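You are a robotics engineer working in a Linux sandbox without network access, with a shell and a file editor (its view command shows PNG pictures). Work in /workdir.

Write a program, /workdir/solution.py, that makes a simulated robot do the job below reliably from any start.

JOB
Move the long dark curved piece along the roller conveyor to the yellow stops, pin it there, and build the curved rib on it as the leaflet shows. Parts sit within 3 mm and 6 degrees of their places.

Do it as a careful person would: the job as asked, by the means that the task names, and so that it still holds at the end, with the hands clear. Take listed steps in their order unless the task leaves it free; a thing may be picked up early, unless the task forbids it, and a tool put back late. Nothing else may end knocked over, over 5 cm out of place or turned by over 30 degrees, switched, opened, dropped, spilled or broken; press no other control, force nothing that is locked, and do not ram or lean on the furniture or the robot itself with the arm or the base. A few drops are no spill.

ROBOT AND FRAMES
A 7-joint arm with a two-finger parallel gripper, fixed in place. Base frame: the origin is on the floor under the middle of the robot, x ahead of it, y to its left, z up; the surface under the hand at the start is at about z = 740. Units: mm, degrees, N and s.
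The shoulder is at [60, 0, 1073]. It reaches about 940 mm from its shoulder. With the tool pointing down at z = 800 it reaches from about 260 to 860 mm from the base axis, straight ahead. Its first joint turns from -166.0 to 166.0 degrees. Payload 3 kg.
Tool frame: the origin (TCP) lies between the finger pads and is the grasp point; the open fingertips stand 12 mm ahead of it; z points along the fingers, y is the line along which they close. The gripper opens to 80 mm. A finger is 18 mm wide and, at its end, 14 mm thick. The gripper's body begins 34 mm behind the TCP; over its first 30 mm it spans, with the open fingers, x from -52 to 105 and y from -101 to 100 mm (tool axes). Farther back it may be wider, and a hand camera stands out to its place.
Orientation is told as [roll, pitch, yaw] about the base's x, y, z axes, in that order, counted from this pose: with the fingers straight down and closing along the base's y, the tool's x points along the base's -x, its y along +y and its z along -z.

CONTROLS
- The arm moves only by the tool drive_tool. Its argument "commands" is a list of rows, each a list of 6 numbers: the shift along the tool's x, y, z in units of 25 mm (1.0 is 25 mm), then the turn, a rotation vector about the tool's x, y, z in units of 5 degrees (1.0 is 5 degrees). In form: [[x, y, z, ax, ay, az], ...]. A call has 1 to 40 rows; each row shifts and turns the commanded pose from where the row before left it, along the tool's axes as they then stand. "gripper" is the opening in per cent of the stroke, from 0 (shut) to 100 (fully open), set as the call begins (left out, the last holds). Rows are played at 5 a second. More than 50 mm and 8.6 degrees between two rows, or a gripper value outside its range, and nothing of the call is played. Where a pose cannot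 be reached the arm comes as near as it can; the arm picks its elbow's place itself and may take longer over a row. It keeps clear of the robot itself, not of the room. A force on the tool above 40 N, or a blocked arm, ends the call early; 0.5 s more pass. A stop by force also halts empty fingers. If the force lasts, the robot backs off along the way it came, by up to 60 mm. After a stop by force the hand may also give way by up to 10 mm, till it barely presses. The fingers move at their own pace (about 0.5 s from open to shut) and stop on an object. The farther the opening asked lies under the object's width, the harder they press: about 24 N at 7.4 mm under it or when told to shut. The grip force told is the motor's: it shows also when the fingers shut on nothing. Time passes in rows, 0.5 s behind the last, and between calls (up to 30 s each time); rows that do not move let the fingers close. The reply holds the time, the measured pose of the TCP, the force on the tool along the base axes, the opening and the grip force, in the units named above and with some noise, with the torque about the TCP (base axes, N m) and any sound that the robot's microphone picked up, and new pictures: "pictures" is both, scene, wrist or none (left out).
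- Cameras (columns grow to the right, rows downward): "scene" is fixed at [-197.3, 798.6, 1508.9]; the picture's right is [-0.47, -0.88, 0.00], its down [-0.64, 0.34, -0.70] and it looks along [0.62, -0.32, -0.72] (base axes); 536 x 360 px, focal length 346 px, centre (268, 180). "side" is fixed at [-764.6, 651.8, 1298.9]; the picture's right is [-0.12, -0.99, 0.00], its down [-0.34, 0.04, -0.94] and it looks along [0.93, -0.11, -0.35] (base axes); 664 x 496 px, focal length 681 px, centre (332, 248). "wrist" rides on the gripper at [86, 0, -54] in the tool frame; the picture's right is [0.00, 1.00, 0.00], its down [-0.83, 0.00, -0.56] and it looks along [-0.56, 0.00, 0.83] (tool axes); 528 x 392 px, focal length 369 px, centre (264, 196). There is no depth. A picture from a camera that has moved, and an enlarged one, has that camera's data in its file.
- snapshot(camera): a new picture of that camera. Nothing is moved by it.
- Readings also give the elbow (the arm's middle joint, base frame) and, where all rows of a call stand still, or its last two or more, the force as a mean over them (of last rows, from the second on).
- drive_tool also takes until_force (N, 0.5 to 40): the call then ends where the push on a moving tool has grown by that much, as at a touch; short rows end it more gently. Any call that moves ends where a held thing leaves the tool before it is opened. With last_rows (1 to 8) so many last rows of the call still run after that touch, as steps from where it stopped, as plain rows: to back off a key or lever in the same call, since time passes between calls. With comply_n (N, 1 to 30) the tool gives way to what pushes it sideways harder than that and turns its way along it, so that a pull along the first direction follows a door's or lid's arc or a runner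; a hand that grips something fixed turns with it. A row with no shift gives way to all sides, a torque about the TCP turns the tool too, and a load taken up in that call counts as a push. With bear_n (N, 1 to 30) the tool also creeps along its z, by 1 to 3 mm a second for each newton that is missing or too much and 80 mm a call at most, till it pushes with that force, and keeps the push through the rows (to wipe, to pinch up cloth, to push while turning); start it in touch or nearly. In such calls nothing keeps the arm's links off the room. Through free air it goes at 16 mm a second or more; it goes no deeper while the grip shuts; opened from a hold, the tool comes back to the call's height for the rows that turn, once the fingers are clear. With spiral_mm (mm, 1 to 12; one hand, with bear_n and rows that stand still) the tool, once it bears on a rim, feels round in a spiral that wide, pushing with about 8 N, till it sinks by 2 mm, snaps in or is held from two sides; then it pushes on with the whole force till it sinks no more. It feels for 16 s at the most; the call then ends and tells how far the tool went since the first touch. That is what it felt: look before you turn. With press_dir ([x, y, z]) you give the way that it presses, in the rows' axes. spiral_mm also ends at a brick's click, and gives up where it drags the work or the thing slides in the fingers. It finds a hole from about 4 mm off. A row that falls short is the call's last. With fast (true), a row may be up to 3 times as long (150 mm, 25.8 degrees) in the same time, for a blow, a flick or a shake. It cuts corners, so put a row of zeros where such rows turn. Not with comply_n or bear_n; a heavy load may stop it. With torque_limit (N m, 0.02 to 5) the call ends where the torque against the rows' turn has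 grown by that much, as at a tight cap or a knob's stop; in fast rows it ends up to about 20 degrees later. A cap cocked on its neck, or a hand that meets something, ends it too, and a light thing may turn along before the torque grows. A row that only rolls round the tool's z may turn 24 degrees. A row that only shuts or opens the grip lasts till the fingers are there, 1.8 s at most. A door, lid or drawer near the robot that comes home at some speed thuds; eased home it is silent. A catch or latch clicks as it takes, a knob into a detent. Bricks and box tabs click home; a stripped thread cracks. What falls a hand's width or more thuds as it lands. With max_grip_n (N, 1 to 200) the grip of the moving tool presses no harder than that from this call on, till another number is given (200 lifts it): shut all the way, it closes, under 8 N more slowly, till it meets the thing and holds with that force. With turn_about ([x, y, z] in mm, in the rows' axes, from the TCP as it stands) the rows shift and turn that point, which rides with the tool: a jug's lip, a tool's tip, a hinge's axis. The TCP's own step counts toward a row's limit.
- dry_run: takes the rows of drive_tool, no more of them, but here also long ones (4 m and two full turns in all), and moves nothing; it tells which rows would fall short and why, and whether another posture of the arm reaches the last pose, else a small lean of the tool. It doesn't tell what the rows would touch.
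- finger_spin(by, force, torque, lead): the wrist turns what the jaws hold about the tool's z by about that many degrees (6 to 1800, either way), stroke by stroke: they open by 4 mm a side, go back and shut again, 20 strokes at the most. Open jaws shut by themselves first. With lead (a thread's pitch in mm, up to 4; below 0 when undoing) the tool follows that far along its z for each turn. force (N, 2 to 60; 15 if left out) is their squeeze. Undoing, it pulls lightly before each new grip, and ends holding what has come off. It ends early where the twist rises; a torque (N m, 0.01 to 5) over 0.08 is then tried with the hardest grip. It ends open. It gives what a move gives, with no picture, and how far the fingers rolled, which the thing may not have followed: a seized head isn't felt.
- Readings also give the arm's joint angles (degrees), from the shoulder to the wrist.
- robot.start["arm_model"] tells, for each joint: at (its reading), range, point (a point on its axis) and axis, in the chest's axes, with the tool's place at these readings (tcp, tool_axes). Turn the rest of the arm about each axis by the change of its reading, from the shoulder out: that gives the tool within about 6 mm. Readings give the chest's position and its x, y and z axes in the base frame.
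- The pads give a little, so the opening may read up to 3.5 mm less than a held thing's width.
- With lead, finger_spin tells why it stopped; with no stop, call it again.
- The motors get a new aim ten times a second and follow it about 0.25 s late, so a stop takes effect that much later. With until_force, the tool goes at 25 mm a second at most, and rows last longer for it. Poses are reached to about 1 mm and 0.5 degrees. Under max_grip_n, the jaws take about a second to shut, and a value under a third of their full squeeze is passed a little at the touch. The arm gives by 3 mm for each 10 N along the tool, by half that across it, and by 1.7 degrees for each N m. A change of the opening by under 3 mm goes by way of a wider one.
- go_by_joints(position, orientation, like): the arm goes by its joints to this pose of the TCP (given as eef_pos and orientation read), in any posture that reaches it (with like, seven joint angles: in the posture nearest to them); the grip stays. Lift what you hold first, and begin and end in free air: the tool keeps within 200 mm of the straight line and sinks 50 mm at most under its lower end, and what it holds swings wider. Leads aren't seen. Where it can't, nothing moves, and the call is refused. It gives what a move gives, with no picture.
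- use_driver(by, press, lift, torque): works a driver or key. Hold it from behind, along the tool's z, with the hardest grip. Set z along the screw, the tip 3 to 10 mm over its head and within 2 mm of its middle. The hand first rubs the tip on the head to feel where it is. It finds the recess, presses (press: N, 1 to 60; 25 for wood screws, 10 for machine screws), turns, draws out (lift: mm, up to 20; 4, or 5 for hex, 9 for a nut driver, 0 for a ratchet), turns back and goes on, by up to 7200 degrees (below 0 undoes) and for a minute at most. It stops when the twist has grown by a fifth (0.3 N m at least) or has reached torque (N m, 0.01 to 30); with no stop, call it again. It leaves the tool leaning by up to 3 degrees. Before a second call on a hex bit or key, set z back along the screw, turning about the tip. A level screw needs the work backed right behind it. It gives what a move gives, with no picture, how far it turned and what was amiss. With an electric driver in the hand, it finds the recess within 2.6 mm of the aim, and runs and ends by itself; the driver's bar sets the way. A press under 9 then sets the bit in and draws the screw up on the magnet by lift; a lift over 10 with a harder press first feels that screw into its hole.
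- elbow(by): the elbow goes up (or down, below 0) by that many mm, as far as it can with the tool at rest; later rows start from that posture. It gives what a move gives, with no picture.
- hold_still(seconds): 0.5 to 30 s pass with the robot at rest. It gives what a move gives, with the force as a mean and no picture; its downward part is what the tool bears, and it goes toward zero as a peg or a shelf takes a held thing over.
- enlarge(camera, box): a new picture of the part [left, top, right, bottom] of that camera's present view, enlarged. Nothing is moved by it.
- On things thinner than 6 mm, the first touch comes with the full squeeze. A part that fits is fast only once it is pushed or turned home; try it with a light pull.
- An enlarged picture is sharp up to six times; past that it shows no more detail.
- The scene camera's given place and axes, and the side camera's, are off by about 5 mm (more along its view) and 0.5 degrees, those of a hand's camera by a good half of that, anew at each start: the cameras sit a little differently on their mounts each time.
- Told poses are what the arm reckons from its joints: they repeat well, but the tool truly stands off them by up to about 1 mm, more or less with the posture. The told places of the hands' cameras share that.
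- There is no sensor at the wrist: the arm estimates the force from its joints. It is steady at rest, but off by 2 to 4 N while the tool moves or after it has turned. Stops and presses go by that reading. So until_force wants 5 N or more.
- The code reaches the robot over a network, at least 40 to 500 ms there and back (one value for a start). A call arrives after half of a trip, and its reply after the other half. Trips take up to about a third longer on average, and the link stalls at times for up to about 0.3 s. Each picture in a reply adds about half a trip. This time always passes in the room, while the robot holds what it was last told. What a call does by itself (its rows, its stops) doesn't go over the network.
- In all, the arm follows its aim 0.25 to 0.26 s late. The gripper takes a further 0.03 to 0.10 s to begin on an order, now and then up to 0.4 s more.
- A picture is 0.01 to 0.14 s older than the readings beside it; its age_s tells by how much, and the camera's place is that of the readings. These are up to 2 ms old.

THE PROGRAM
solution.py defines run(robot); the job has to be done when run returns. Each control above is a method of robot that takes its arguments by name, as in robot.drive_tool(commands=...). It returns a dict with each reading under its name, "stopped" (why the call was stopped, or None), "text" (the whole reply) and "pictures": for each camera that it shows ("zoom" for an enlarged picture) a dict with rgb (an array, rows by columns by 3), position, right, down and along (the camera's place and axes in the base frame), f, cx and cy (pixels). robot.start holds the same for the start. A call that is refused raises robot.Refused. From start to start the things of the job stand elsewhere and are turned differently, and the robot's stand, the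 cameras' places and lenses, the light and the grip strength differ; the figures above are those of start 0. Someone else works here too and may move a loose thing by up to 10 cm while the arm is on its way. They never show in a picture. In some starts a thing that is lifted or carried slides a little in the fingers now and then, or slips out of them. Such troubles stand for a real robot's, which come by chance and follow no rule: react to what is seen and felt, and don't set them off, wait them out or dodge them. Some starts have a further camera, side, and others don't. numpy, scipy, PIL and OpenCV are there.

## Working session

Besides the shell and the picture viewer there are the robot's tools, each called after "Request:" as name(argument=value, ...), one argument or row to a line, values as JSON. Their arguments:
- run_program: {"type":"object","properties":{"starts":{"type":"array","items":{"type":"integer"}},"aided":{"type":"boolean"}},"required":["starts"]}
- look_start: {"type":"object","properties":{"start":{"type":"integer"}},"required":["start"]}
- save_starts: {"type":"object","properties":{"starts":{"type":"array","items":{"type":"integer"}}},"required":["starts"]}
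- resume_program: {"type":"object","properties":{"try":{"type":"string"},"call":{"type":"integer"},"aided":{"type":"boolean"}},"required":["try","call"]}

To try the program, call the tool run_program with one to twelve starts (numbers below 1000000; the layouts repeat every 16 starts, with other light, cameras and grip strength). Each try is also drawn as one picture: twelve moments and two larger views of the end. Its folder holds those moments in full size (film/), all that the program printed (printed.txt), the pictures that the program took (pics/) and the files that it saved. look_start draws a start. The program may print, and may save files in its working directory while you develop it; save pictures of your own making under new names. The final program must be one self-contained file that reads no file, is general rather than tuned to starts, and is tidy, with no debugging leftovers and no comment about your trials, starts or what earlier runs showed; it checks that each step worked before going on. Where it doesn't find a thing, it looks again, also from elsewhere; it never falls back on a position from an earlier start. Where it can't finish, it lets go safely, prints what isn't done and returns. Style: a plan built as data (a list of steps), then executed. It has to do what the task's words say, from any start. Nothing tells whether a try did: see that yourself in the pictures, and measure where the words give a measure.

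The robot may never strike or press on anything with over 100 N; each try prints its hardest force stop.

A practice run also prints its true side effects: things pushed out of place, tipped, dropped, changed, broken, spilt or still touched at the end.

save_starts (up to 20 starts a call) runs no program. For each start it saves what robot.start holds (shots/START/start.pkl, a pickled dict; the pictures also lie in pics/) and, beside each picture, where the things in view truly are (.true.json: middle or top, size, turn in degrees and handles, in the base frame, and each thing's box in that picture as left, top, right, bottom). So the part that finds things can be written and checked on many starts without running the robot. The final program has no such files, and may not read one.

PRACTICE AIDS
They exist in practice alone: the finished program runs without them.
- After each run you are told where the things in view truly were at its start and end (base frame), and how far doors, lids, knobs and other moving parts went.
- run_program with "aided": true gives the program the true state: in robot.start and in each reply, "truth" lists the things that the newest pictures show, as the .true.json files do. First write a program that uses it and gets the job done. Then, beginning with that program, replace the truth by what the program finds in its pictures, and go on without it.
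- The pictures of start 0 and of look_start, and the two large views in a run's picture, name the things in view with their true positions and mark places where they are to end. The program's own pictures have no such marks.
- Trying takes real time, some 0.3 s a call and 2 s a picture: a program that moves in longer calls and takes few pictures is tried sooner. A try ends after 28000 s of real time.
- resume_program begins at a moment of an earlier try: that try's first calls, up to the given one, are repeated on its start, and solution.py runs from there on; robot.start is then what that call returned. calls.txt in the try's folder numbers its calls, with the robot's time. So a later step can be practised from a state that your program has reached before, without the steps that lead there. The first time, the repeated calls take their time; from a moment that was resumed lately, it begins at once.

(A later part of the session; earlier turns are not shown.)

```bash
cd /workdir; cat dev/p5_job.py | head -420
```

```text
# ---------------------------------------------------------------- the worker

HOVER = 50.0
TRAVEL_MARGIN = 10
SAG = 22.0
RELEASE_PLAY = 12.0
TOLERANCE = 3.0
NUDGE = shift(x=0.8)
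# How a part may have shifted in the fingers (along and about the tool's axes), and how far that is doubted.
SLIDES = [((0.6, 0.6, 1.5, 0.5, 1, 0.5), 0.0), ((4, 0.3, 9, 0.5, 1, 0.5), 0.07), ((4, 0.3, 9, 8, 15, 0.5), 0.14)]
# Attempts to seat a part: how far the aim is moved across the rib, and the spiral's width and force.
SEATINGS = [(0.0, 3.5, 12.0), (0.0, 2.5, 3.0), (1.0, 2.5, 3.0), (-1.0, 2.5, 3.0)]
# The points and pitches of the survey's pictures; the (yaw, pitch) angles from which a part is looked for.
SURVEY = [((x, -100, -30), 20) for x in (-560, -380, -160, 60, 280)] + [((0, 20, 0), 34)]
CLOSE_LOOKS = [((0, -5),), ((65, 0), (-65, 0)), ((0, 34), (115, 0))]
FURTHER_LOOKS = [(0, -10), (80, 0), (-80, 0)]
LAYING_SPOTS = [shift(x, y, TABLE) @ turn(z=yaw) for yaw in (0, 90, 180, 270)
                for x, y in [(x, -226) for x in range(-330, 300, 75)] + [(-345, -150), (290, -130)]]
# Directions in the station's frame in which a part is pushed to give it room, and how far; the first leads out
# of the trough between the racks and the conveyor.
PUSHES = [(0, 220), (90, 30), (-90, 50), (180, 70)]
PUSH_AREA = Box(-600, 290, -235, 130, TABLE, 100)
POOR_GRIP = 13.0


@dataclass(eq=False)
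class Part:
    """A part and its pose.

    `places` are where it has been or was to go; the first is where the overview shows it.
    `tried` are the grips that have been tried on it; `jams` counts the pushes in a row that have failed.
    """
    kind: Kind
    pose: np.ndarray
    places: list = field(default_factory=list)
    tried: list = field(default_factory=list)
    jams: int = 0

    @property
    def middle(self):
        return apply(self.pose, self.kind.centre)

    def sits_at(self, pose):
        return self.kind.distance(self.pose, pose) < TOLERANCE

    def times_tried(self, grip):
        return sum(any(np.allclose((spin @ grip.tool)[:3, :3], earlier.tool[:3, :3], atol=0.25)
                       for spin in self.kind.alike) for earlier in self.tried)


class Worker:
    """The arm together with what is known of the bench.

    `parts` are those whose poses are known; the poses of the `missing` ones tell where to look first.
    `overview` holds the first pictures of the whole bench.
    `done` gives, for the name of each finished step, the part that it has put in place.
    `in_hand` is the held part's pose in the tool's frame; `work` is the outlook of the step at hand.
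    """

    def __init__(self, robot):
        self.arm = Arm(robot)
        self.first_views = [View(picture) for picture in robot.start["pictures"].values()]
        self.station = None
        self.parts, self.missing, self.overview, self.done = [], [], [], {}
        self.held = self.in_hand = self.work = None

    def things(self, *without):
        """What may hide a part, as (shape, pose) pairs."""
        parts = [(part.kind.shape, part.pose) for part in self.parts if part not in without]
        return [(FURNITURE, self.station)] + parts

    def ground(self, margin, *without):
        station = shift(z=-TABLE_HEIGHT) if self.station is None else self.station
        return Ground(station, [part for part in self.parts if part not in without + (self.held,)], margin)

    def forget(self, part):
        """Counts a part as missing, and the steps that placed it as not done."""
        self.parts.remove(part)
        self.missing.append(part)
        self.done = {name: placed for name, placed in self.done.items() if placed is not part}

    # ------------------------------------------------------------ moving and looking

    def travel(self, target):
        """Goes to a pose over the lowest arch that keeps the hand and its load clear."""
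        points = hand_points(self.arm.width)
        if self.held:
            sagged = inverse(self.arm.pose) @ raised(self.arm.pose @ self.in_hand, -SAG)
            points = np.vstack([points, apply(sagged, self.held.kind.skin)])
        poses = [self.arm.aim] + way(self.arm.aim, target, 10)
        lifts = np.maximum(0, TRAVEL_MARGIN - self.ground(TRAVEL_MARGIN).gap(poses, points))
        self.arm.go(*[raised(poses[k], lifts[k]) for k in arch(lifts) if lifts[k] > 0], target,
                    step=30.0 if self.held else 40.0)

    def look_from(self, tool):
        self.travel(tool)
        self.arm.raise_elbow()
        if self.arm.width < STROKE - 3:
            self.arm.open(STROKE)
        return self.arm.look()

    def look_at(self, point, distance, *angles):
        """Pictures of a point from those (yaw, pitch) angles that can be reached.

        Yaw 0 is from the robot's side; pitch 34 looks straight down.
        """
        camera = (CAMERA_IN_TOOL @ shift(z=distance))[:3, 3]
        ground, views = self.ground(20), []
        for yaw, pitch in angles:
            for lean in range(0, 45, 4):
                tool = (shift(*point) @ turn(z=heading(point - SHOULDER)) @ turn(y=-lean) @ turn(z=yaw)
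                        @ turn(y=pitch) @ DOWN @ shift(*-camera))
                if (strain(tool) < np.inf and stretch(tool) < 695 and ground.gap(tool, hand_points(STROKE)) > 20
                        and self.arm.reaches(tool)):
                    views.append(self.look_from(tool))
                    break
        return views

    def fitted(self, part, guess, views, spread, reach):
        """The pose near a guess in which the views show the part, and how well they do."""
        if not views:
            raise Trouble(f"the {part.kind.name} cannot be looked at")
        kind, others = part.kind, self.things(part)
        pose, support = fit_pose(kind.shape, guess, views, spread, others, reach, shift(*Part(kind, guess).middle))
        painted = max(colour_share(view, kind, pose, others) for view in views) > 0.5
        return pose, support * painted

    def measure(self, part, views, spread, reach=3.0, least=0.55):
        """Corrects a part's pose by the views; a part that they do not show there is missing."""
        pose, support = self.fitted(part, part.pose, views, spread, reach)
        if support < least:
            self.forget(part)
            raise Trouble(f"the {part.kind.name} is not where it should be")
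        part.pose = pose

    # ------------------------------------------------------------ finding parts

    def survey(self):
        """Pictures of the whole bench, taken from the same poses each time."""
        if self.overview:
            return [self.look_from(view.tool) for view in self.overview]
        views = []
        for spot, pitch in SURVEY:
            point = apply(self.station, spot)
            views += self.look_at(point, 400, (heading(self.station[:3, 1]) - heading(point - SHOULDER), pitch))
        self.overview = views
        return views

    def news(self, views):
        """A survey's views with only the edges that are new since the overview and not due to known parts."""
        if views is self.overview:
            return views
        gone = [apply(part.places[0], part.kind.fine_skin) for part in self.parts + self.missing
                if part.places and (part in self.missing or not part.sits_at(part.places[0]))]
        result = []
        for view, earlier in zip(views, self.overview):
            known = [apply(part.pose, visible_edges(view, part.kind.shape, part.pose, self.things(part))[0])
                     for part in self.parts]
            result.append(view.news(earlier, np.vstack(gone + known)))
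        return result

    def sightings(self, view, sought):
        """Poses in which a view seems to show a missing part at rest, and how well, the likeliest first."""
        kind, ground = sought.kind, self.ground(0)
        fits = [self.fitted(sought, guess, [view], (3, 3, 3, 4, 4, 4), 4.0)
                for rest, level in itertools.product(kind.rests, kind.levels)
                for guess in outline_matches(view, kind, rest, self.station[2, 3] + level)
                if -25 < ground.gap(guess, kind.skin) < 25]
        result, pixels = [], [view.project(part.middle) for part in self.parts if part.kind is kind]
        for pose, support in sorted(fits, key=lambda pair: -pair[1]):
            pixel = view.project(Part(kind, pose).middle)
            if support > 0.45 and all(np.linalg.norm(pixel - other) > 12 for other in pixels):
                result.append((pose, support))
                pixels.append(pixel)
        return result

    def leads(self, sought, views, news):
        """Poses near which a missing part may be, each with the support that a closer look has to reach.

        First come places that are known for its kind, then what has changed, then whatever has its outline.
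        """
        kind = sought.kind
        places = [place for part in self.parts + self.missing if part.kind is kind for place in part.places]
        for place in [sought.pose] + places:
            if not self.knows(kind, place) and self.fitted(sought, place, views, (3, 3, 3, 4, 4, 4), 3.0)[1] > 0.55:
                yield place, 0.7
        if news is not views and kind.scatter is TUMBLED:
            for point in busiest_places(news, kind.colour, self.ground(0).grid(12), 11)[:4]:
                yield shift(*point - kind.centre), 0.62
        doubtful = []
        elsewhere = (view for angles in FURTHER_LOOKS for view in self.look_at(sought.middle, 340, angles))
        for view in itertools.chain(sorted(views, key=lambda view: view.off_axis(sought.middle)), elsewhere):
            for pose, support in self.sightings(view, sought)[:3]:
                if support > 0.65:
                    yield pose, 0.72
                else:
                    doubtful.append((support, pose))
        for _, pose in sorted(doubtful, key=lambda pair: -pair[0])[:5]:
            yield pose, 0.72

    def knows(self, kind, pose):
        """Whether a part of this kind is already known to be there."""
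        middle = apply(pose, kind.centre)
        return any(np.linalg.norm(part.middle - middle) < 6 for part in self.parts if part.kind is kind)

    def best_fit(self, sought, guesses, views, reach):
        fits = [self.fitted(sought, guess, views, (4, 4, 4, 6, 6, 4), reach) for guess in guesses]
        return max(fits, key=lambda pair: pair[1] * (not self.knows(sought.kind, pair[0])))

    def examine(self, sought, guess, views):
        """Looks at a lead from more and more sides; gives the pose that suits best and how well it does."""
        kind, ground, middle = sought.kind, self.ground(0), Part(sought.kind, guess).middle
        about = shift(*middle) @ turn(z=heading(guess[:3, 0]))
        far, near, pose = sorted(views, key=lambda view: view.off_axis(middle))[:2], [], guess
        for number, angles in enumerate(CLOSE_LOOKS):
            near += self.look_at(middle, kind.sight, *angles)
            starts = [pose] + (scatter_search(kind, guess, far + near, kind.scatter, about, ground) if number else [])
            pose, support = self.best_fit(sought, starts, far[:1] + near, 3.0 if number else 5.0)
            if kind.pitch:
                starts = [pose @ on_arc(count * kind.pitch) for count in (0, -1, 1)]
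                pose, support = self.best_fit(sought, starts, far[:1] + near, 3.0)
            if support > (0.8, 0.74, 0)[number] or number and support < 0.55:
                break
        plausible = near and not self.knows(kind, pose) and self.ground(2).gap(pose, kind.skin) < 6
        return pose, support * bool(plausible)

    def settled(self, kind, pose):
        """The pose made to rest squarely on the ground, where it all but does."""
        for rest, spin in itertools.product(kind.rests, kind.alike):
            square = levelled(pose @ spin @ inverse(rest.pose)) @ rest.pose
            if np.abs(apply(square, kind.core) - apply(pose @ spin, kind.core)).max() < 1.6:
                gap = self.ground(0).gap(square, kind.skin)
                return raised(square, -gap) if abs(gap) < 3 else square
        return pose

    def search(self):
        """Looks over the bench, checks on the loose parts and finds those that are missing."""
        views = self.survey()
        for part in [part for part in self.parts if part not in self.done.values()]:
            if self.fitted(part, part.pose, views, (1, 1, 1, 1, 1, 1), 2.0)[1] < 0.6:
                self.forget(part)
        for sought in self.missing[::-1]:
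            news = self.news(views)
            for guess, least in self.leads(sought, views, news):
                pose, support = self.examine(sought, guess, news)
                if support > least:
                    break
            else:
                raise Trouble(f"a {sought.kind.name} is nowhere to be seen")
            sought.pose = pose if sought.kind.distance(pose, sought.pose) < 2 else self.settled(sought.kind, pose)
            sought.places = sought.places or [sought.pose]
            self.missing.remove(sought)
            self.parts.append(sought)

    def loose(self, kind):
        """The parts of a kind that are not yet fitted, all of them found."""
        if self.missing:
            self.search()
        return [part for part in self.parts if part.kind is kind and (kind is LONG or part not in self.done.values())]

    # ------------------------------------------------------------ gripping

    def choose_grip(self, part, pose, grips, outlook):
        """The cost of the easiest grip that has room and suits the work, and that grip, for a part at this pose.

        outlook(part, in_hand, width) gives the cost of the work and the tool's pose at its end.
        """
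        roomy, tight = self.ground(4, part), self.ground(1, part)
        least, best = np.inf, None
        for cost, grip in sorted(((grip.cost + strain(pose @ grip.tool), grip) for grip in grips),
                                 key=lambda pair: pair[0]):
            tool = pose @ grip.tool
            if cost >= least:
                break
            if roomy.gap(tool, hand_points(grip.width, grip.width + grip.play)) < 0.5:
                cost, grip = cost + 3, replace(grip, play=7.0)
                if tight.gap(tool, hand_points(grip.width, grip.width + grip.play)) < 0.5:
                    continue
            further, end = outlook(part, inverse(grip.tool), grip.width)
            cost += further + 2 * part.times_tried(grip)
            if cost < least and self.arm.reaches(raised(tool, HOVER), tool, raised(end, HOVER), end):
                least, best = cost, grip
        return least, best

    def rough_grips(self, part):
        """Grips from above, as deep as there is room for, that need not be square to the part."""
        ground, cloud = self.ground(1, part), apply(part.pose, part.kind.fine_skin[::3])
        size = np.linalg.norm(cloud - part.middle, axis=1).max()
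        for yaw, roll, lean, offset in itertools.product(range(0, 360, 15), (0, -4, 4, -12, 12), (0, -18, 18, -32, 32),
                                                         size * np.array([0, -0.15, 0.15, -0.3, 0.3])):
            tool = shift(*part.middle) @ turn(z=yaw) @ shift(offset) @ turn(roll, lean) @ DOWN
            local = apply(inverse(tool), cloud)
            across = local[np.abs(local[:, 0]) < PAD_HALF_WIDTH, 1]
            if not len(across) or np.ptp(across) > STROKE - 12:
                continue
            tool = tool @ shift(y=(across.min() + across.max()) / 2)
            tool = raised(tool, max(0.0, 1 - ground.gap(tool, hand_points(np.ptp(across), np.ptp(across) + 7))))
            local = apply(inverse(tool), cloud)
            pinched = local[(np.abs(local[:, 0]) < PAD_HALF_WIDTH) & (local[:, 2] < PAD_END - 1.5)]
            if len(pinched) < 10 or np.ptp(pinched[:, 1]) < 0.8 * np.ptp(across) or local[:, 2].min() < -32:
                continue
            sides = [pinched[sign * pinched[:, 1] > (sign * pinched[:, 1]).max() - 1].mean(0) for sign in (1, -1)]
            skew = angle_between(sides[0] - sides[1], np.array([0.0, 1.0, 0.0]))
            shallow = max(sides[0][2], sides[1][2], 4.0)
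            off_centre = np.linalg.norm((apply(tool, (sides[0] + sides[1]) / 2) - part.middle)[:2])
            cost = ((skew / 8) ** 2 + shallow + off_centre / 5 + abs(roll) / 4 + abs(lean) / 10
                    + max(0.0, np.ptp(across) - 42) / 6)
            grip = Grip(inverse(part.pose) @ tool, np.ptp(across), cost, feel=shallow > 4)
            if cost + 2 * part.times_tried(grip) < POOR_GRIP + part.jams:
                yield grip

    def grasp(self, part, grip):
        """Looks at the part once more from just above it, then goes down and shuts the hand on it."""
        self.arm.open(grip.width + grip.play)
        self.travel(raised(part.pose @ grip.tool, HOVER))
        self.measure(part, [self.arm.look()], (2, 2, 0.7, 0, 0, 2))
        part.tried.append(grip)
        target = part.pose @ grip.tool
        self.arm.go(raised(target, 40), step=15)
        self.arm.skim(target[2, 3] - (5 if grip.feel else 0))
        if self.arm.pose[2, 3] < target[2, 3] + 4:
            self.arm.open(0.0)
        if self.arm.stopped or not 0.6 * grip.width < self.arm.width < grip.width + 3:
            self.arm.open(grip.width + grip.play)
            self.forget(part)
            raise Trouble(f"the fingers did not close on the {part.kind.name}")
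        unsquared = untwist(inverse(self.arm.pose) @ target) * [1, 0, 1, 0, 1, 0]
        self.held, self.in_hand, self.arm.loaded = part, twist(unsquared) @ inverse(grip.tool), True

    def pick_up(self, kind, outlook):
        """Takes a loose part in a grip that suits the work; one that lies awkwardly is first laid out afresh."""
        self.work = outlook
        for _ in range(6):
            parts = self.loose(kind)
            choices = [self.choose_grip(part, part.pose, kind.all_grips, outlook) + (part,) for part in parts]
            _, grip, part = min(choices, key=lambda choice: choice[0])
            if grip:
                self.grasp(part, grip)
                return self.arm.go(raised(self.arm.pose, 15), step=8)
            part = max(parts, key=lambda part: not any(part.sits_at(self.station @ rack) for rack in kind.racks))
            laying = self.laying_out(part)
            _, grip = self.choose_grip(part, part.pose, self.rough_grips(part), laying)
            if grip:
                self.grasp(part, grip)
                self.lay_down(laying)
            else:
                self.push(part)
        raise Trouble(f"the {kind.name} cannot be gripped as it lies")

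    def look_in_hand(self):
        """Finds how the held part truly sits between the fingers, and gives the picture."""
        part, view = self.held, self.arm.look()
        fits = []
        for spread, doubt in SLIDES:
            guess = view.tool @ self.in_hand
            if doubt:
                guess = scatter_search(part.kind, raised(guess, -8), [view], spread, view.tool)[0]
            pose, support = fit_pose(part.kind.shape, guess, [view], np.clip(spread, 0.5, 2), self.things(part), 3.0,
                                     view.tool)
            fits.append((support - doubt, pose))
        support, part.pose = max(fits, key=lambda pair: pair[0])
        if support < 0.5:
            raise Trouble(f"the {part.kind.name} is not seen in the hand")
        self.in_hand = inverse(view.tool) @ part.pose
        return view

    def release(self):
        """Opens the hand and lifts it clear."""
        self.held.pose = self.arm.pose @ self.in_hand
        self.held = None
        self.arm.open(self.arm.width + RELEASE_PLAY)
        self.arm.go(raised(self.arm.aim, HOVER), step=20)

    # ------------------------------------------------------------ putting things right

    def push_path(self, part, angle, length):
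        """The poses of the shut hand on the longest clear push of a part in that direction."""
        ground, hand = self.ground(2, part), hand_points(0.0)
        frame = shift(*part.middle) @ turn(z=heading(self.station[:3, 0]) + angle)
        cloud = apply(inverse(frame) @ part.pose, part.kind.fine_skin)
        side = cloud[cloud[:, 0] < cloud[:, 0].min() + 10, 1].mean()
        lane = cloud[np.abs(cloud[:, 1] - side) < PAD_HALF_WIDTH]
        rear = lane[lane[:, 0] < lane[:, 0].min() + 3]
        length = max((x for x in range(length) if PUSH_AREA.holds(apply(inverse(self.station) @ frame, [x, 0, 0]))),
                     default=1)
        paths = [[]]
        for yaw, half in ((0, PAD_HALF_WIDTH), (180, PAD_HALF_WIDTH), (90, FINGER_END), (270, FINGER_END)):
            start = shift(rear[:, 0].min() - half - 4, side, rear[:, 2].max() - 2 + PAD_END) @ turn(z=yaw) @ DOWN
            path = [frame @ shift(x) @ start for x in range(0, length + 1, 4)]
            room = np.minimum.accumulate([ground.gap(tool, hand) - 1.2 if strain(tool) < 9 else -1 for tool in path])
            room = np.minimum(room[room > 0], np.ptp(rear[:, 2]) + 6)
            paths.append([raised(tool, -room[-1]) for tool in path[:len(room)]])
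        return max(paths, key=lambda path: len(path) > 5 and len(path) + 10 - strain(path[0]))

    def push(self, part):
        """Shifts a part that offers no good grip with the shut fingers; after a jam in another direction."""
        for _ in PUSHES:
            path = self.push_path(part, *PUSHES[part.jams % len(PUSHES)])
            part.jams += 1
            if path and self.arm.reaches(raised(path[0], HOVER), path[0], path[-1]):
                self.travel(raised(path[0], HOVER))
                self.arm.open(0.0)
                self.arm.skim(path[0][2, 3])
                self.arm.move(path[-1] @ inverse(path[0]) @ self.arm.aim, step=5, until_force=10.0)
                if apart(self.arm.pose, path[0])[0] > 18:
                    part.jams = 0
                part.pose = self.arm.pose @ inverse(path[0]) @ part.pose
                self.forget(part)
                return self.arm.go(raised(self.arm.pose, HOVER), step=20)

    def laying_out(self, part):
        """The outlook for laying a part on a clear piece of the table, so that it can be gripped for its work."""
        kind, ground = part.kind, self.ground(15, part)
        poses = [self.station @ spot @ kind.rests[0].pose for spot in LAYING_SPOTS
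                 if apply(spot @ kind.rests[0].pose, kind.skin)[:, 1].min() > TABLE_EDGE + 10]
        places = [(min(30.0, self.choose_grip(part, pose, kind.grips, self.work)[0])
                   + np.linalg.norm(pose[:3, 3] - part.middle) / 200, pose)
                  for pose in poses if ground.gap(pose, kind.skin) > -1]
```

```bash
cd /workdir; sed -n '420,800p' dev/p5_job.py
```

```text
                  for pose in poses if ground.gap(pose, kind.skin) > -1]
        places = sorted(places, key=lambda pair: pair[0])[:12]

        def outlook(_, in_hand, width):
            least, best = np.inf, None
            for (cost, laid), spin, most in itertools.product(places, kind.alike[::len(kind.alike) // 8 + 1], (45, 25)):
                tool = laid @ spin @ inverse(in_hand)
                lean = lean_and_yaw(tool)[0]
                excess = max(0.0, np.linalg.norm(lean) - most)
                tool = shift(*laid[:3, 3]) @ turn(*-unit(lean) * excess) @ shift(*-laid[:3, 3]) @ tool
                tool = raised(tool, -ground.gap(tool @ in_hand, kind.skin))
                cost += strain(tool) + excess / 10 - places[0][0]
                if cost < least and ground.gap(tool, hand_points(width + RELEASE_PLAY)) > -0.5:
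                    least, best = cost, tool
            return least, best

        return outlook

    def lay_down(self, outlook):
        """Puts the held part where the outlook says, or for want of a place on what is under it."""
        part = self.held
        _, tool = outlook(part, self.in_hand, self.arm.width) if outlook else (None, None)
        if tool is not None:
            self.travel(raised(tool, SAG + 15))
        self.arm.lower(self.station[2, 3] + TABLE, 7.0)
        self.forget(part)
        self.release()

    def clear_hand(self, right_here):
        """Lifts the hand off the work and empties it; a part that it has lost counts as missing."""
        if self.held and not self.arm.loaded:
            self.forget(self.held)
            self.held = None
        if self.held and self.held.kind is LONG:
            self.release()
        if self.arm.pose[2, 3] < TABLE_HEIGHT + 150:
            self.arm.move(raised(self.arm.pose, 30), step=10)
        if self.held:
            self.lay_down(None if right_here else self.laying_out(self.held))

    def recover(self):
        """Leaves the hand empty and clear after a trouble."""
        for right_here in (False, False, True, True):
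            try:
                return self.clear_hand(right_here)
            except (Trouble, self.arm.robot.Refused) as trouble:
                print(f"clearing the hand: {trouble}")


# ---------------------------------------------------------------- the steps

def find_station(worker, step):
    """Finds the fixture, and from several views of it how the hand's camera truly sits."""
    guess, score = max(map(station_in, worker.first_views), key=lambda pair: pair[1])
    spots = [apply(turn(z=angle), [700, 0, TABLE_HEIGHT]) for angle in (30, 0, 60, -30, 90, -60)]
    if score > 2.5:
        spots.insert(0, apply(guess, [0, -60, 0]))
    for view in (view for spot in spots for view in worker.look_at(spot, 400, (0, 15))):
        station, score = station_in(view)
        if score > 3.5:
            station, support = fit_pose(FIT_UP_PLATE, station, [view], (8, 8, 8, 0, 0, 2), reach=10.0)
            if support > 0.4:
                break
    else:
        raise Trouble("the fixture is not to be seen")
    worker.station = station
    views = ([view] + worker.look_at(apply(station, [150, 10, 0]), 220, (-80, 0), (0, -15), (0, 34), (100, 0))
             + worker.look_at(apply(station, [-140, 10, 0]), 220, (100, 10), (0, 10)))
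    mount, station, worst = calibrate(views, station)
    if worst < 0.5:
        raise Trouble("the views of the fixture do not agree")
    worker.arm.mount, worker.station = mount, station
    worker.parts = [Part(kind, station @ rack, [station @ rack]) for kind in KINDS for rack in kind.racks]
    worker.missing = [Part(kind, station @ shift(*area)) for kind in KINDS for area in kind.areas]


def find_parts(worker, step):
    """Checks the parts in the racks and finds the loose ones."""
    worker.search()


def way_points(worker, step, part):
    """The step's way points that still lie ahead of the part."""
    return [via for via in (worker.station @ via for via in step.vias) if apply(inverse(via), part.middle)[0] < 0]


def slide(worker, step):
    """Draws the long piece over the rollers and the plate to its seat, without lifting it."""
    piece, = worker.loose(LONG)
    goal = worker.station @ step.seat
    route = way_points(worker, step, piece) + [goal @ NUDGE]
    ground = worker.ground(3, piece)

    def outlook(_, in_hand, width):
        tools = [raised(pose, piece.pose[2, 3] - pose[2, 3]) @ inverse(in_hand) for pose in [piece.pose] + route]
        sweep = [tool for start, end in zip(tools, tools[1:]) for tool in way(start, end, 6)]
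        clear = min(ground.gap(sweep, hand_points(width)).min(),
                    ground.gap(tools[-1], hand_points(width + RELEASE_PLAY)))
        return max(map(strain, tools[1:])) if clear > 0 else np.inf, tools[-1]

    if LONG.distance(piece.pose, goal) > step.within:
        _, grip = worker.choose_grip(piece, piece.pose, LONG.grips, outlook)
        if not grip:
            raise Trouble("the long piece cannot be gripped as it lies")
        worker.grasp(piece, grip)
        worker.arm.move(*[raised(pose, piece.pose[2, 3] - pose[2, 3]) @ inverse(worker.in_hand) for pose in route],
                        step=step.pace)
        worker.release()
        piece.pose = raised(levelled(piece.pose), goal[2, 3] - piece.pose[2, 3])
        views = [worker.arm.look()] + worker.look_at(piece.middle, 300, (0, 25))
        worker.measure(piece, views, (4, 4, 0.3, 0, 0, 2), 5.0)
    if LONG.distance(piece.pose, goal) > step.within:
        raise Trouble("the long piece has not come to its place")
    piece.tried.clear()
    return piece


def fit(worker, step):
    """Picks up a part, seats it in its host and lets go."""
    kind, host, arm = step.kind, worker.done[step.host], worker.arm
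    for part in worker.loose(kind):
        if part.sits_at(host.pose @ step.seat):
            return part

    def outlook(part, in_hand, width, margin=2):
        ground, seats = worker.ground(margin, part), [host.pose @ step.seat @ spin for spin in kind.alike]
        if ground.gap(seats[0], kind.skin) > -kind.tab - 2.5:
            for tool in sorted((seat @ inverse(in_hand) for seat in seats), key=strain):
                if strain(tool) < np.inf and ground.gap(tool, hand_points(width, width + RELEASE_PLAY)) > margin - 0.5:
                    return strain(tool), tool
        return np.inf, None

    def seated_tool():
        _, tool = outlook(worker.held, worker.in_hand, arm.width, margin=0)
        if tool is None:
            raise Trouble(f"the {kind.name} cannot be seated as it is held")
        return tool

    worker.pick_up(kind, outlook)
    part = worker.held
    part.places.append(host.pose @ step.seat)
    for via in way_points(worker, step, part):
        if arm.reaches(via @ inverse(worker.in_hand)):
            worker.travel(via @ inverse(worker.in_hand))
    for across, spiral, force in SEATINGS:
        aside = host.pose @ shift(y=-step.aside) @ inverse(host.pose)
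        worker.travel(raised(aside @ seated_tool(), kind.tab + SAG + TRAVEL_MARGIN + 2))
        worker.measure(host, [worker.look_in_hand()], (1.5, 1.5, 1, 0, 0, 0.5))
        target = host.pose @ shift(y=across) @ inverse(host.pose) @ seated_tool()
        arm.go(raised(target, kind.tab + 8), step=10)
        if arm.seat(target[2, 3], spiral, force):
            break
        arm.go(raised(arm.pose, 12), step=8)
    else:
        raise Trouble(f"the {kind.name} does not go in")
    worker.release()
    check_seat(worker, step, part, [arm.look()])
    return part


def check_seat(worker, step, part, views):
    """Raises a trouble unless the views show the part in the step's seat."""
    part.pose = seat = (worker.done[step.host].pose if step.host else worker.station) @ step.seat
    worker.measure(part, views, (1, 1, 2, 2, 2, 1), least=0.5)
    if not part.sits_at(seat):
        worker.forget(part)
        raise Trouble(f"the {part.kind.name} is not in its seat")
    part.pose = levelled(part.pose)


def inspect(worker, step):
    """Looks along the rib and checks each part that has been fitted."""
    views = [view for x in (-110, 0, 110)
             for view in worker.look_at(apply(worker.station, [x, 20, 30]), 240, (0, -10))]
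    last_steps = {worker.done[earlier.name]: earlier for earlier in PLAN if worker.done.get(earlier.name)}
    for part, earlier in last_steps.items():
        check_seat(worker, earlier, part, views)


# ---------------------------------------------------------------- the plan

@dataclass
class Step:
    """One step of the plan.

    seat: where its part goes, in the frame of the part of the step `host`, or else of the station.
    aside: how far short of the seat a part that would hide its host is held for the last look.
    vias: way points of the part, in the station's frame.
    pace, within: a slide's length a row and how near it has to come.
    """
    name: str
    action: callable
    kind: Kind = None
    seat: np.ndarray = None
    host: str = ""
    aside: float = 0.0
    vias: tuple = ()
    pace: float = 0.0
    within: float = 0.0


BASE, TOP = "long piece to the stops", "short strip"
PLAN = [
    Step("find the fixture", find_station),
    Step("find the parts", find_parts),
    Step("long piece onto the plate", slide, LONG, shift(-45, 1), vias=(shift(-250, 1),), pace=16, within=70),
    Step(BASE, slide, LONG, LONG_SEAT, vias=(shift(-6, -3) @ LONG_SEAT,), pace=5, within=2.5),
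    *[Step(f"pin {n}", fit, PIN, on_arc(length, THICK), BASE) for n, length in enumerate(PIN_ARCS[::-1], 1)],
    *[Step(f"web {n}", fit, WEB, on_arc(length, THICK) @ turn(z=90), BASE)
      for n, length in enumerate(WEB_ARCS[::-1], 1)],
    Step("check the pins and webs", inspect),
    Step(TOP, fit, STRIP, shift(z=THICK + 40), BASE, aside=50, vias=(shift(-330, 15, 60),)),
    *[Step(f"lug {n}", fit, LUG, on_arc(length, THICK), TOP) for n, length in enumerate(LUG_ARCS[::-2], 1)],
    Step("lifting eye", fit, EYE, on_arc(LUG_ARCS[1], THICK), TOP),
    Step("check the rib", inspect),
]
MOST_TRIES = 8


def run(robot):
    """Does the first step of the plan that is not done, until all are or one has been tried too often."""
    worker, tries = Worker(robot), collections.Counter()
    while left := [step for step in PLAN if step.name not in worker.done]:
        step = left[0]
        tries[step.name] += 1
        if tries[step.name] > MOST_TRIES:
            print("Not done:", ", ".join(step.name for step in left))
            return
        try:
            worker.done[step.name] = step.action(worker, step)
        except (Trouble, robot.Refused) as trouble:
            print(f"{step.name}: {trouble}")
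            worker.recover()
    print("The rib is built.")
```

```bash
cd /workdir; cat dev/p3_vision.py
```

```text
# ---------------------------------------------------------------- pictures

DIRECTIONS = 12
# Rounds of a scatter search: poses tried, share of the spread, its limit, reach of an edge, edge points, poses kept.
SCATTERINGS = ((30000, 1.0, 180, 6.0, 100, 300), (9000, 0.35, 8, 4.0, 150, 150),
               (5000, 0.15, 4, 2.5, 250, 80), (3000, 0.06, 2, 1.5, 320, 500))


class View:
    """A picture with its camera. `mount` is the correction of the told camera pose, in the camera's axes."""

    def __init__(self, picture, mount=np.eye(4), width=80.0):
        self.told = np.eye(4)
        self.told[:3] = np.array([picture[key] for key in ("right", "down", "along", "position")], float).T
        self.told[:3, :3] = Rotation.from_matrix(self.told[:3, :3]).as_matrix()
        self.pose = self.told @ mount
        self.f, self.centre = picture["f"], np.array([picture["cx"], picture["cy"]])
        self.rgb = white_balanced(cv2.GaussianBlur(np.asarray(picture["rgb"], np.float32), (0, 0), 0.7))
        self.size = np.array(self.rgb.shape[1::-1])
        self.tool = self.told @ inverse(CAMERA_IN_TOOL)
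        self.fingers = [(FINGER, self.tool @ pose) for pose in finger_poses(width)]

    def project(self, points, pose=None):
        local = apply(inverse(self.pose if pose is None else pose), points)
        return self.centre + self.f * local[..., :2] / np.maximum(local[..., 2:], 1.0)

    def on_level(self, pixels, z):
        """Where the rays through these pixels meet a level plane."""
        pixels = np.asarray(pixels, float)
        rays = np.concatenate([(pixels - self.centre) / self.f, np.ones(pixels.shape[:-1] + (1,))], -1)
        rays = rays @ self.pose[:3, :3].T
        return self.pose[:3, 3] + rays * (z - self.pose[2, 3]) / np.minimum(rays[..., 2:], -1e-3)

    def shows(self, pixels, margin=3):
        return ((pixels > margin) & (pixels < self.size - margin)).all(-1)

    def read(self, image, pixels):
        """The image's values at a two-dimensional array of pixels."""
        return cv2.remap(image, (pixels - 0.5).astype(np.float32), None, cv2.INTER_LINEAR,
                         borderMode=cv2.BORDER_REPLICATE)

    def edge_maps(self):
        """For each of a number of directions, the picture's edges that run that way."""
        doubled = doubled_slope(self.rgb)
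        slope = 100 * np.sqrt(doubled)
        edges = cv2.Canny(slope.real.astype(np.int16), slope.imag.astype(np.int16), 120, 200, L2gradient=True) > 0
        directions = np.linspace(0, 2 * np.pi, DIRECTIONS, endpoint=False)[:, None, None]
        return edges & (np.cos(np.angle(-doubled) - directions) > 0.85)

    def edge_distances(self):
        return np.minimum([cv2.distanceTransform(np.uint8(~edges), cv2.DIST_L2, 5) for edges in self.edge_maps], 50)

    def off_axis(self, point):
        return angle_between(self.pose[:3, 2], point - self.pose[:3, 3])

    def covered(self, points, radius):
        """The pixels near these points."""
        pixels = self.project(points)
        mask = np.zeros(self.size[::-1], np.uint8)
        mask[tuple(pixels[self.shows(pixels, 0)].astype(int).T[::-1])] = 1
        return widened(mask, radius) > 0

    def news(self, earlier, explained):
        """The view with only the edges that an earlier one from the same place lacks, away from explained points."""
        pixels = np.dstack(np.meshgrid(*map(np.arange, self.size))) + 0.5
        there = earlier.project(self.on_level(pixels, TABLE_HEIGHT + 20))
        old, new = np.log(earlier.read(earlier.rgb, there) + 20), np.log(self.rgb + 20)
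        new -= np.median(new - old, axis=(0, 1))
        change = np.maximum(new - widened(old, 1), -widened(-old, 1) - new).max(2)
        kept = [edges & (earlier.read(widened(np.uint8(former), 2), there) > 0)
                for edges, former in zip(self.edge_maps, earlier.edge_maps)]
        fingers = np.vstack([apply(pose, FINGER_SKIN) for _, pose in self.fingers])
        view = copy.copy(self)
        view.edge_maps = (self.edge_maps & (widened(change, 2) > 0.1) & ~np.any(kept, 0) & earlier.shows(there)
                          & ~self.covered(explained, 3) & ~self.covered(fingers, 14))
        return view


def white_balanced(rgb):
    """The picture without the colour cast that its nearly grey pixels have."""
    pixels = rgb[::4, ::4].reshape(-1, 3) + 1
    greys = np.vstack([pixels[pixels.max(1) < 1.35 * pixels.min(1)], np.ones(3, np.float32)])
    return rgb / np.median(greys / greys.mean(1, keepdims=True), axis=0)


def widened(image, radius):
    return cv2.dilate(image, np.ones((2 * radius + 1, 2 * radius + 1), np.uint8))


def doubled_slope(rgb):
    """The square of the contrast's slope as a complex number, which is the same for both senses of an edge."""
    slope = np.gradient(rgb, axis=1) + 1j * np.gradient(rgb, axis=0)
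    return (slope ** 2).sum(2) * (40 / (rgb.mean(2) + 25)) ** 2


def hidden_from(view, points, others):
    """Which of the points lie behind one of the other (shape, pose) pairs."""
    hidden = np.zeros(len(points), bool)
    for shape, pose in others:
        for solid in shape:
            back = inverse(pose @ solid.frame)
            hidden |= solid.hides(apply(back, view.pose[:3, 3]), apply(back, points))
    return hidden


def visible_edges(view, shape, pose, others=()):
    """Points and tangents, in the shape's frame, of the edges that the view should show."""
    edges = np.vstack([solid.edges for solid in shape])
    sight = apply(inverse(pose), view.pose[:3, 3]) - edges[:, :3]
    first, second = (sight * edges[:, 6:9]).sum(1) > 0, (sight * edges[:, 9:12]).sum(1) > 0
    edges = edges[np.where(edges[:, 12] > 0, first ^ second, first | second)]
    edges = edges[view.shows(view.project(apply(pose, edges[:, :3])))]
    edges = edges[~hidden_from(view, apply(pose, edges[:, :3]), [(shape, pose)] + list(others))]
    return edges[:, :3], edges[:, 3:6]


def edge_normals(view, points, tangents):
    pixels = view.project(points)
    along = unit(view.project(points + 0.2 * tangents) - pixels)
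    return pixels, along[..., ::-1] * [1, -1]


def match_edges(view, points, tangents, reach):
    """For each model point, the picture's edge across it within `reach` pixels.

    Gives its pixel, its normal (toward the brighter side) and a weight.
    """
    pixels, normals = edge_normals(view, points, tangents)
    steps = np.arange(-np.ceil(reach) - 1.5, np.ceil(reach) + 1.6, 0.5)
    line = pixels[:, None] + steps[None, :, None] * normals[:, None]
    along = normals[:, None, ::-1] * [1, -1]
    profile = sum(view.read(view.rgb, line + k * along) for k in (-1.2, 0, 1.2)) / 3
    slope = np.linalg.norm(profile[:, 2:] - profile[:, :-2], axis=2)
    before, here, after = slope[:, :-2], slope[:, 1:-1], slope[:, 2:]
    steps = steps[2:-2]
    contrast = 40 * here / (profile[:, 2:-2].mean(2) + 25)
    peaks = (here >= before) & (here > after) & (contrast > 1.2)
    merit = peaks * np.sqrt(np.minimum(contrast, 12)) * np.exp(-0.5 * (steps / (0.6 * reach)) ** 2)
    best = np.arange(len(points)), merit.argmax(1)
    bend = np.minimum(before[best] - 2 * here[best] + after[best], -1e-6)
    offset = steps[best[1]] + np.clip(0.25 * (before[best] - after[best]) / bend, -0.5, 0.5)
    rising = (profile[:, 4:] - profile[:, :-4]).sum(2)[best] > 0
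    return (pixels + offset[:, None] * normals, np.where(rising[:, None], normals, -normals),
            peaks[best] * np.minimum(contrast[best] / 5, 1))


def solve_edges(arrange, spread, reaches, guess=0.0):
    """Finds the unknowns that lay the models' edges on the pictures' edges.

    arrange(unknowns) lists (view, camera pose, shape, pose, others); `spread` is how far each unknown may be
    from zero. One more unknown takes up the fraction of a pixel by which bright faces look too large.
    Gives the unknowns, the share of edge points that found their edge, and the number of points.
    """
    spread = np.r_[spread, 0.5]
    free = np.flatnonzero(spread > 0)
    unknowns = np.r_[np.zeros(len(spread) - 1) + guess, 0.0]
    errors = weights = np.zeros(0)
    for reach in reaches:
        matches = []
        for view, camera, shape, pose, others in arrange(unknowns[:-1]):
            view.pose = camera
            points, tangents = visible_edges(view, shape, pose, others)
            if len(points):
                matches.append((points,) + match_edges(view, apply(pose, points), tangents @ pose[:3, :3].T, reach))
            else:
                matches.append((points, np.zeros((0, 2)), np.zeros((0, 2)), np.zeros(0)))
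        weights = np.concatenate([match[3] for match in matches])
        if len(weights) < 10:
            return unknowns[:-1], 0.0, len(weights)

        def residuals(values):
            return np.concatenate([((view.project(apply(pose, points), camera) - found) * normals).sum(1)
                                   for (view, camera, _, pose, _), (points, found, normals, _)
                                   in zip(arrange(values[:-1]), matches)]) + values[-1]

        errors = residuals(unknowns)
        slopes = np.array([residuals(unknowns + 0.01 * np.eye(len(spread))[k]) - errors for k in free]).T / 0.01
        for scale in (0.6, 0.35, 0.2, 0.2):
            trust = weights / (1 + (errors / max(scale * reach, 0.4)) ** 2) ** 2 / max(1.0, reach / 2) ** 2
            step = np.linalg.solve((slopes.T * trust) @ slopes + np.diag(spread[free] ** -2),
                                   -(slopes.T * trust) @ errors - unknowns[free] / spread[free] ** 2)
            unknowns[free] += step
            errors = errors + slopes @ step
    return unknowns[:-1], float(np.mean((weights > 0) & (np.abs(errors) < 0.9))), len(weights)


def fit_pose(shape, pose, views, spread, others=(), reach=3.0, about=None):
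    """Lays a shape on its edges in the views, from a guess that is within `reach` mm.

    `spread` is how far the guess may be off along and about the axes of the pose `about` (else its own).
    Gives the pose and the share of its visible edges that were found.
    """
    about = pose if about is None else about
    rest = inverse(about) @ pose
    scale = np.mean([view.f / np.linalg.norm(view.pose[:3, 3] - pose[:3, 3]) for view in views])
    reaches = np.geomspace(max(reach * scale, 2.0), 1.6, 5)

    def arrange(six):
        return [(view, view.pose, shape, about @ twist(six) @ rest, list(others) + view.fingers) for view in views]

    six, support, count = solve_edges(arrange, spread, np.r_[reaches, 1.6])
    return about @ twist(six) @ rest, support * min(1.0, count / 30)


def edge_scores(view, edges, poses, reach):
    """For each of many poses, how near the edges that face the camera come to like edges of the picture."""
    local = (inverse(view.pose) @ poses).astype(np.float32)
    points = apply_each(local, edges[:, :3])
    eyes = -(local[:, None, :3, 3] @ local[:, :3, :3])[:, 0]
    first, second = (eyes @ normals.T > (normals * edges[:, :3]).sum(1) for normals in (edges[:, 6:9], edges[:, 9:12]))
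    flat = points[..., :2] / points[..., 2:]
    pixels = view.centre + view.f * flat
    seen = np.where(edges[:, 12] > 0, first ^ second, first | second) & view.shows(pixels)
    tangents = (edges[:, 3:6] @ local[:, :3, :3].swapaxes(1, 2))[seen]
    runs = tangents[:, :2] - flat[seen] * tangents[:, 2:]
    direction = np.round(np.arctan2(runs[:, 1], runs[:, 0]) * DIRECTIONS / np.pi).astype(int) % DIRECTIONS
    column, row = pixels[seen].astype(int).T
    misses = view.edge_distances[direction, row, column] * points[seen, 2] / view.f
    return np.bincount(np.nonzero(seen)[0], np.maximum(0, 1 - misses / reach), len(poses)) / (seen.sum(1) + 5)


def scatter_search(kind, pose, views, spread, about, ground=None):
    """The few poses that suit the views best among many that are scattered round a guess, ever more narrowly.

    `spread` is as for fit_pose. With a ground, the first ones are made to rest on it.
    """
    random = np.random.default_rng(len(views))
    edges = random.permutation(np.vstack([solid.edges for solid in kind.shape]).astype(np.float32))
    poses = pose[None]
    for count, share, most, reach, points, kept in SCATTERINGS:
        noise = random.normal(size=(count, 6)) * np.minimum(np.multiply(spread, share), most)
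        moves = np.tile(np.eye(4), (count, 1, 1))
        moves[:, :3, :3], moves[:, :3, 3] = Rotation.from_rotvec(noise[:, 3:], degrees=True).as_matrix(), noise[:, :3]
        poses = about @ moves @ inverse(about) @ poses[random.integers(len(poses), size=count)]
        if ground and share == 1.0:
            poses[:, 2, 3] -= ground.gap(poses, edges[:points, :3])
        poses = poses[np.argsort(-sum(edge_scores(view, edges[:points], poses, reach) for view in views))[:kept]]
    distinct = []
    for pose in poses:
        if len(distinct) < 3 and all(kind.distance(pose, other) > 4 for other in distinct):
            distinct.append(pose)
    return distinct


def busiest_places(views, colour, grid, size):
    """The points of a grid at which the views have most edges within about that size, the busiest first.

    With a colour, only edges beside that colour count.
    """
    total, count = 0.0, 0.5
    for view in views:
        pixels, edges = view.project(grid), np.float32(view.edge_maps.any(0))
        if colour:
            edges *= widened(np.uint8(colour_masks(view.rgb)[colour]), 3)
        density = cv2.GaussianBlur(edges, (0, 0), size * view.f / (view.pose[2, 3] - TABLE_HEIGHT))
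        total, count = total + view.read(density, pixels) * view.shows(pixels, 10), count + view.shows(pixels, 10)
    density = total / count
    peaks = (density == ndimage.maximum_filter(density, 11)) & (density > (0.005 if colour else 0.012))
    return grid[peaks][np.argsort(-density[peaks])]


def colour_masks(rgb):
    """Where the colours are the yellow, the red and the blue of the painted parts."""
    red, green, blue = np.moveaxis(rgb + 6.0, -1, 0)
    return {"yellow": (red > 1.9 * blue) & (green > 1.55 * blue) & (red > 70),
            "red": (red > 1.5 * green) & (red > 1.5 * blue) & (green < 1.35 * blue),
            "blue": (blue > 1.6 * red) & (green > 1.25 * red)}


def blob_centres(mask):
    _, _, stats, centres = cv2.connectedComponentsWithStats(mask.astype(np.uint8))
    return centres[1:][stats[1:, cv2.CC_STAT_AREA] >= 3] + 0.5


def station_in(view):
    """The station's pose from its yellow stops and painted parts, and how many of them are seen there."""
    masks = colour_masks(view.rgb)
    seen = [view.on_level(blob_centres(masks[colour]), TABLE_HEIGHT - TABLE + point[2])[:, :2]
            for colour, point in LANDMARKS]
    model = np.array([point[:2] for _, point in LANDMARKS])
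    best, best_score = None, 0.0
    for i, j in itertools.combinations([k for k in range(len(seen)) if len(seen[k])], 2):
        span = model[j] - model[i]
        for a, b in itertools.product(seen[i], seen[j]):
            if abs(np.linalg.norm(b - a) - np.linalg.norm(span)) > 14:
                continue
            pose = (shift(*(a + b) / 2, TABLE_HEIGHT - TABLE) @ turn(z=heading(b - a) - heading(span))
                    @ shift(*-(model[i] + model[j]) / 2))
            places = apply(pose, np.c_[model, np.zeros(len(model))])[:, :2]
            misses = [np.linalg.norm(blobs - place, axis=1).min() for blobs, place in zip(seen, places) if len(blobs)]
            score = sum(max(0.0, 1 - (miss / 20) ** 2) for miss in misses)
            if score > best_score:
                best, best_score = pose, score
    return best, best_score


def calibrate(views, station):
    """The camera's mount and the station's pose that suit all these views, and how well the worst view then fits."""
    spread = np.array([3, 3, 3, 0.5, 0.5, 0.5, 5, 5, 5, 1e-3, 1e-3, 1])
    stops = np.array([[x, y, 5.0] for x, y in STOPS])
    sighted = []
    for view in views:
        blobs = blob_centres(colour_masks(view.rgb)["yellow"])
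        for stop, pixel in zip(stops, view.project(apply(station, stops))):
            misses = np.linalg.norm(blobs - pixel, axis=1)
            if view.shows(pixel, 30) and (misses < 40).any():
                sighted.append((view, stop, blobs[misses.argmin()]))

    def stop_misses(unknowns):
        misses = [view.project(apply(station @ twist(unknowns[6:]), stop), view.told @ twist(unknowns[:6])) - blob
                  for view, stop, blob in sighted]
        return np.concatenate(misses + [unknowns / spread])

    def arrange(unknowns):
        return [(view, view.told @ twist(unknowns[:6]), FIT_UP_PLATE, station @ twist(unknowns[6:]), view.fingers)
                for view in views]

    rough = least_squares(stop_misses, np.zeros(12), loss="soft_l1", x_scale=spread).x
    unknowns, _, _ = solve_edges(arrange, spread, (6, 5, 4, 3, 2, 1.6, 1.6), rough)
    worst = min(solve_edges(lambda _: [scene], [], [2.0])[1] for scene in arrange(unknowns))
    return twist(unknowns[:6]), station @ twist(unknowns[6:]), worst


def colour_share(view, kind, pose, others):
    """The share of the part, as far as it is in sight, that has the kind's colour."""
    points = apply(pose, kind.core)
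    points = points[view.shows(view.project(points))]
    points = points[~hidden_from(view, points, list(others) + view.fingers)]
    if len(points) < 3:
        return 0.0
    masks = colour_masks(view.read(view.rgb, view.project(points)[None]))
    return float(np.mean(masks[kind.colour] if kind.colour else ~np.any(list(masks.values()), axis=0)))


def outline_matches(view, kind, rest, level, count=4):
    """Likely poses of a part that rests on a level surface, by the match of its outline from above."""
    points, tangents = rest.outline
    radius = np.linalg.norm(points[:, :2], axis=1).max()
    cell = 1.0 if radius < 60 else 2.0
    height = level + points[:, 2].mean()
    frame = view.on_level(view.size * [[0, 0], [1, 0], [0, 1], [1, 1]], height)[:, :2]
    corner = np.maximum(frame.min(0), view.pose[:2, 3] - 450)
    far_corner = np.minimum(frame.max(0), view.pose[:2, 3] + 450)
    x, y = np.meshgrid(np.arange(corner[0], far_corner[0], cell), np.arange(corner[1], far_corner[1], cell))
    pixels = view.project(np.dstack([x, y, np.full(x.shape, height)]))
    flat = cv2.GaussianBlur(view.read(view.rgb, pixels), (0, 0), 0.8)
    doubled = doubled_slope(flat) * view.shows(pixels)
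    doubled = doubled / (np.abs(doubled) + 1.0)
    doubled = cv2.GaussianBlur(np.dstack([doubled.real, doubled.imag]).astype(np.float32), (0, 0), 0.8)
    size = int(radius / cell) + 2
    best, best_angle = np.full(x.shape, -1.0), np.zeros(x.shape)
    for angle in np.arange(0, rest.turns, min(10.0, np.degrees(2.5 * cell / radius))):
        spin = turn(z=angle)
        cells = np.round(apply(spin, points)[:, :2] / cell).astype(int) + size
        across = -(apply(spin, tangents)[:, :2] @ [1, 1j]) ** 2
        score = 0.0
        for channel, values in enumerate((across.real, across.imag)):
            kernel = np.zeros((2 * size + 1, 2 * size + 1), np.float32)
            np.add.at(kernel, (cells[:, 1], cells[:, 0]), values / len(points))
            score = score + cv2.filter2D(doubled[..., channel], -1, kernel, borderType=cv2.BORDER_CONSTANT)
        best_angle[score > best] = angle
        best = np.maximum(best, score)
    if kind.colour:
        best *= cv2.blur(colour_masks(flat)[kind.colour].astype(np.float32), (15, 15)) > 0.3
    rows, columns = np.nonzero((best == ndimage.maximum_filter(best, 15)) & (best > 0.22))
    order = np.argsort(-best[rows, columns])[:count]
    return [shift(x[r, c], y[r, c], level) @ turn(z=best_angle[r, c]) @ rest.pose
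            for r, c in zip(rows[order], columns[order])]
```

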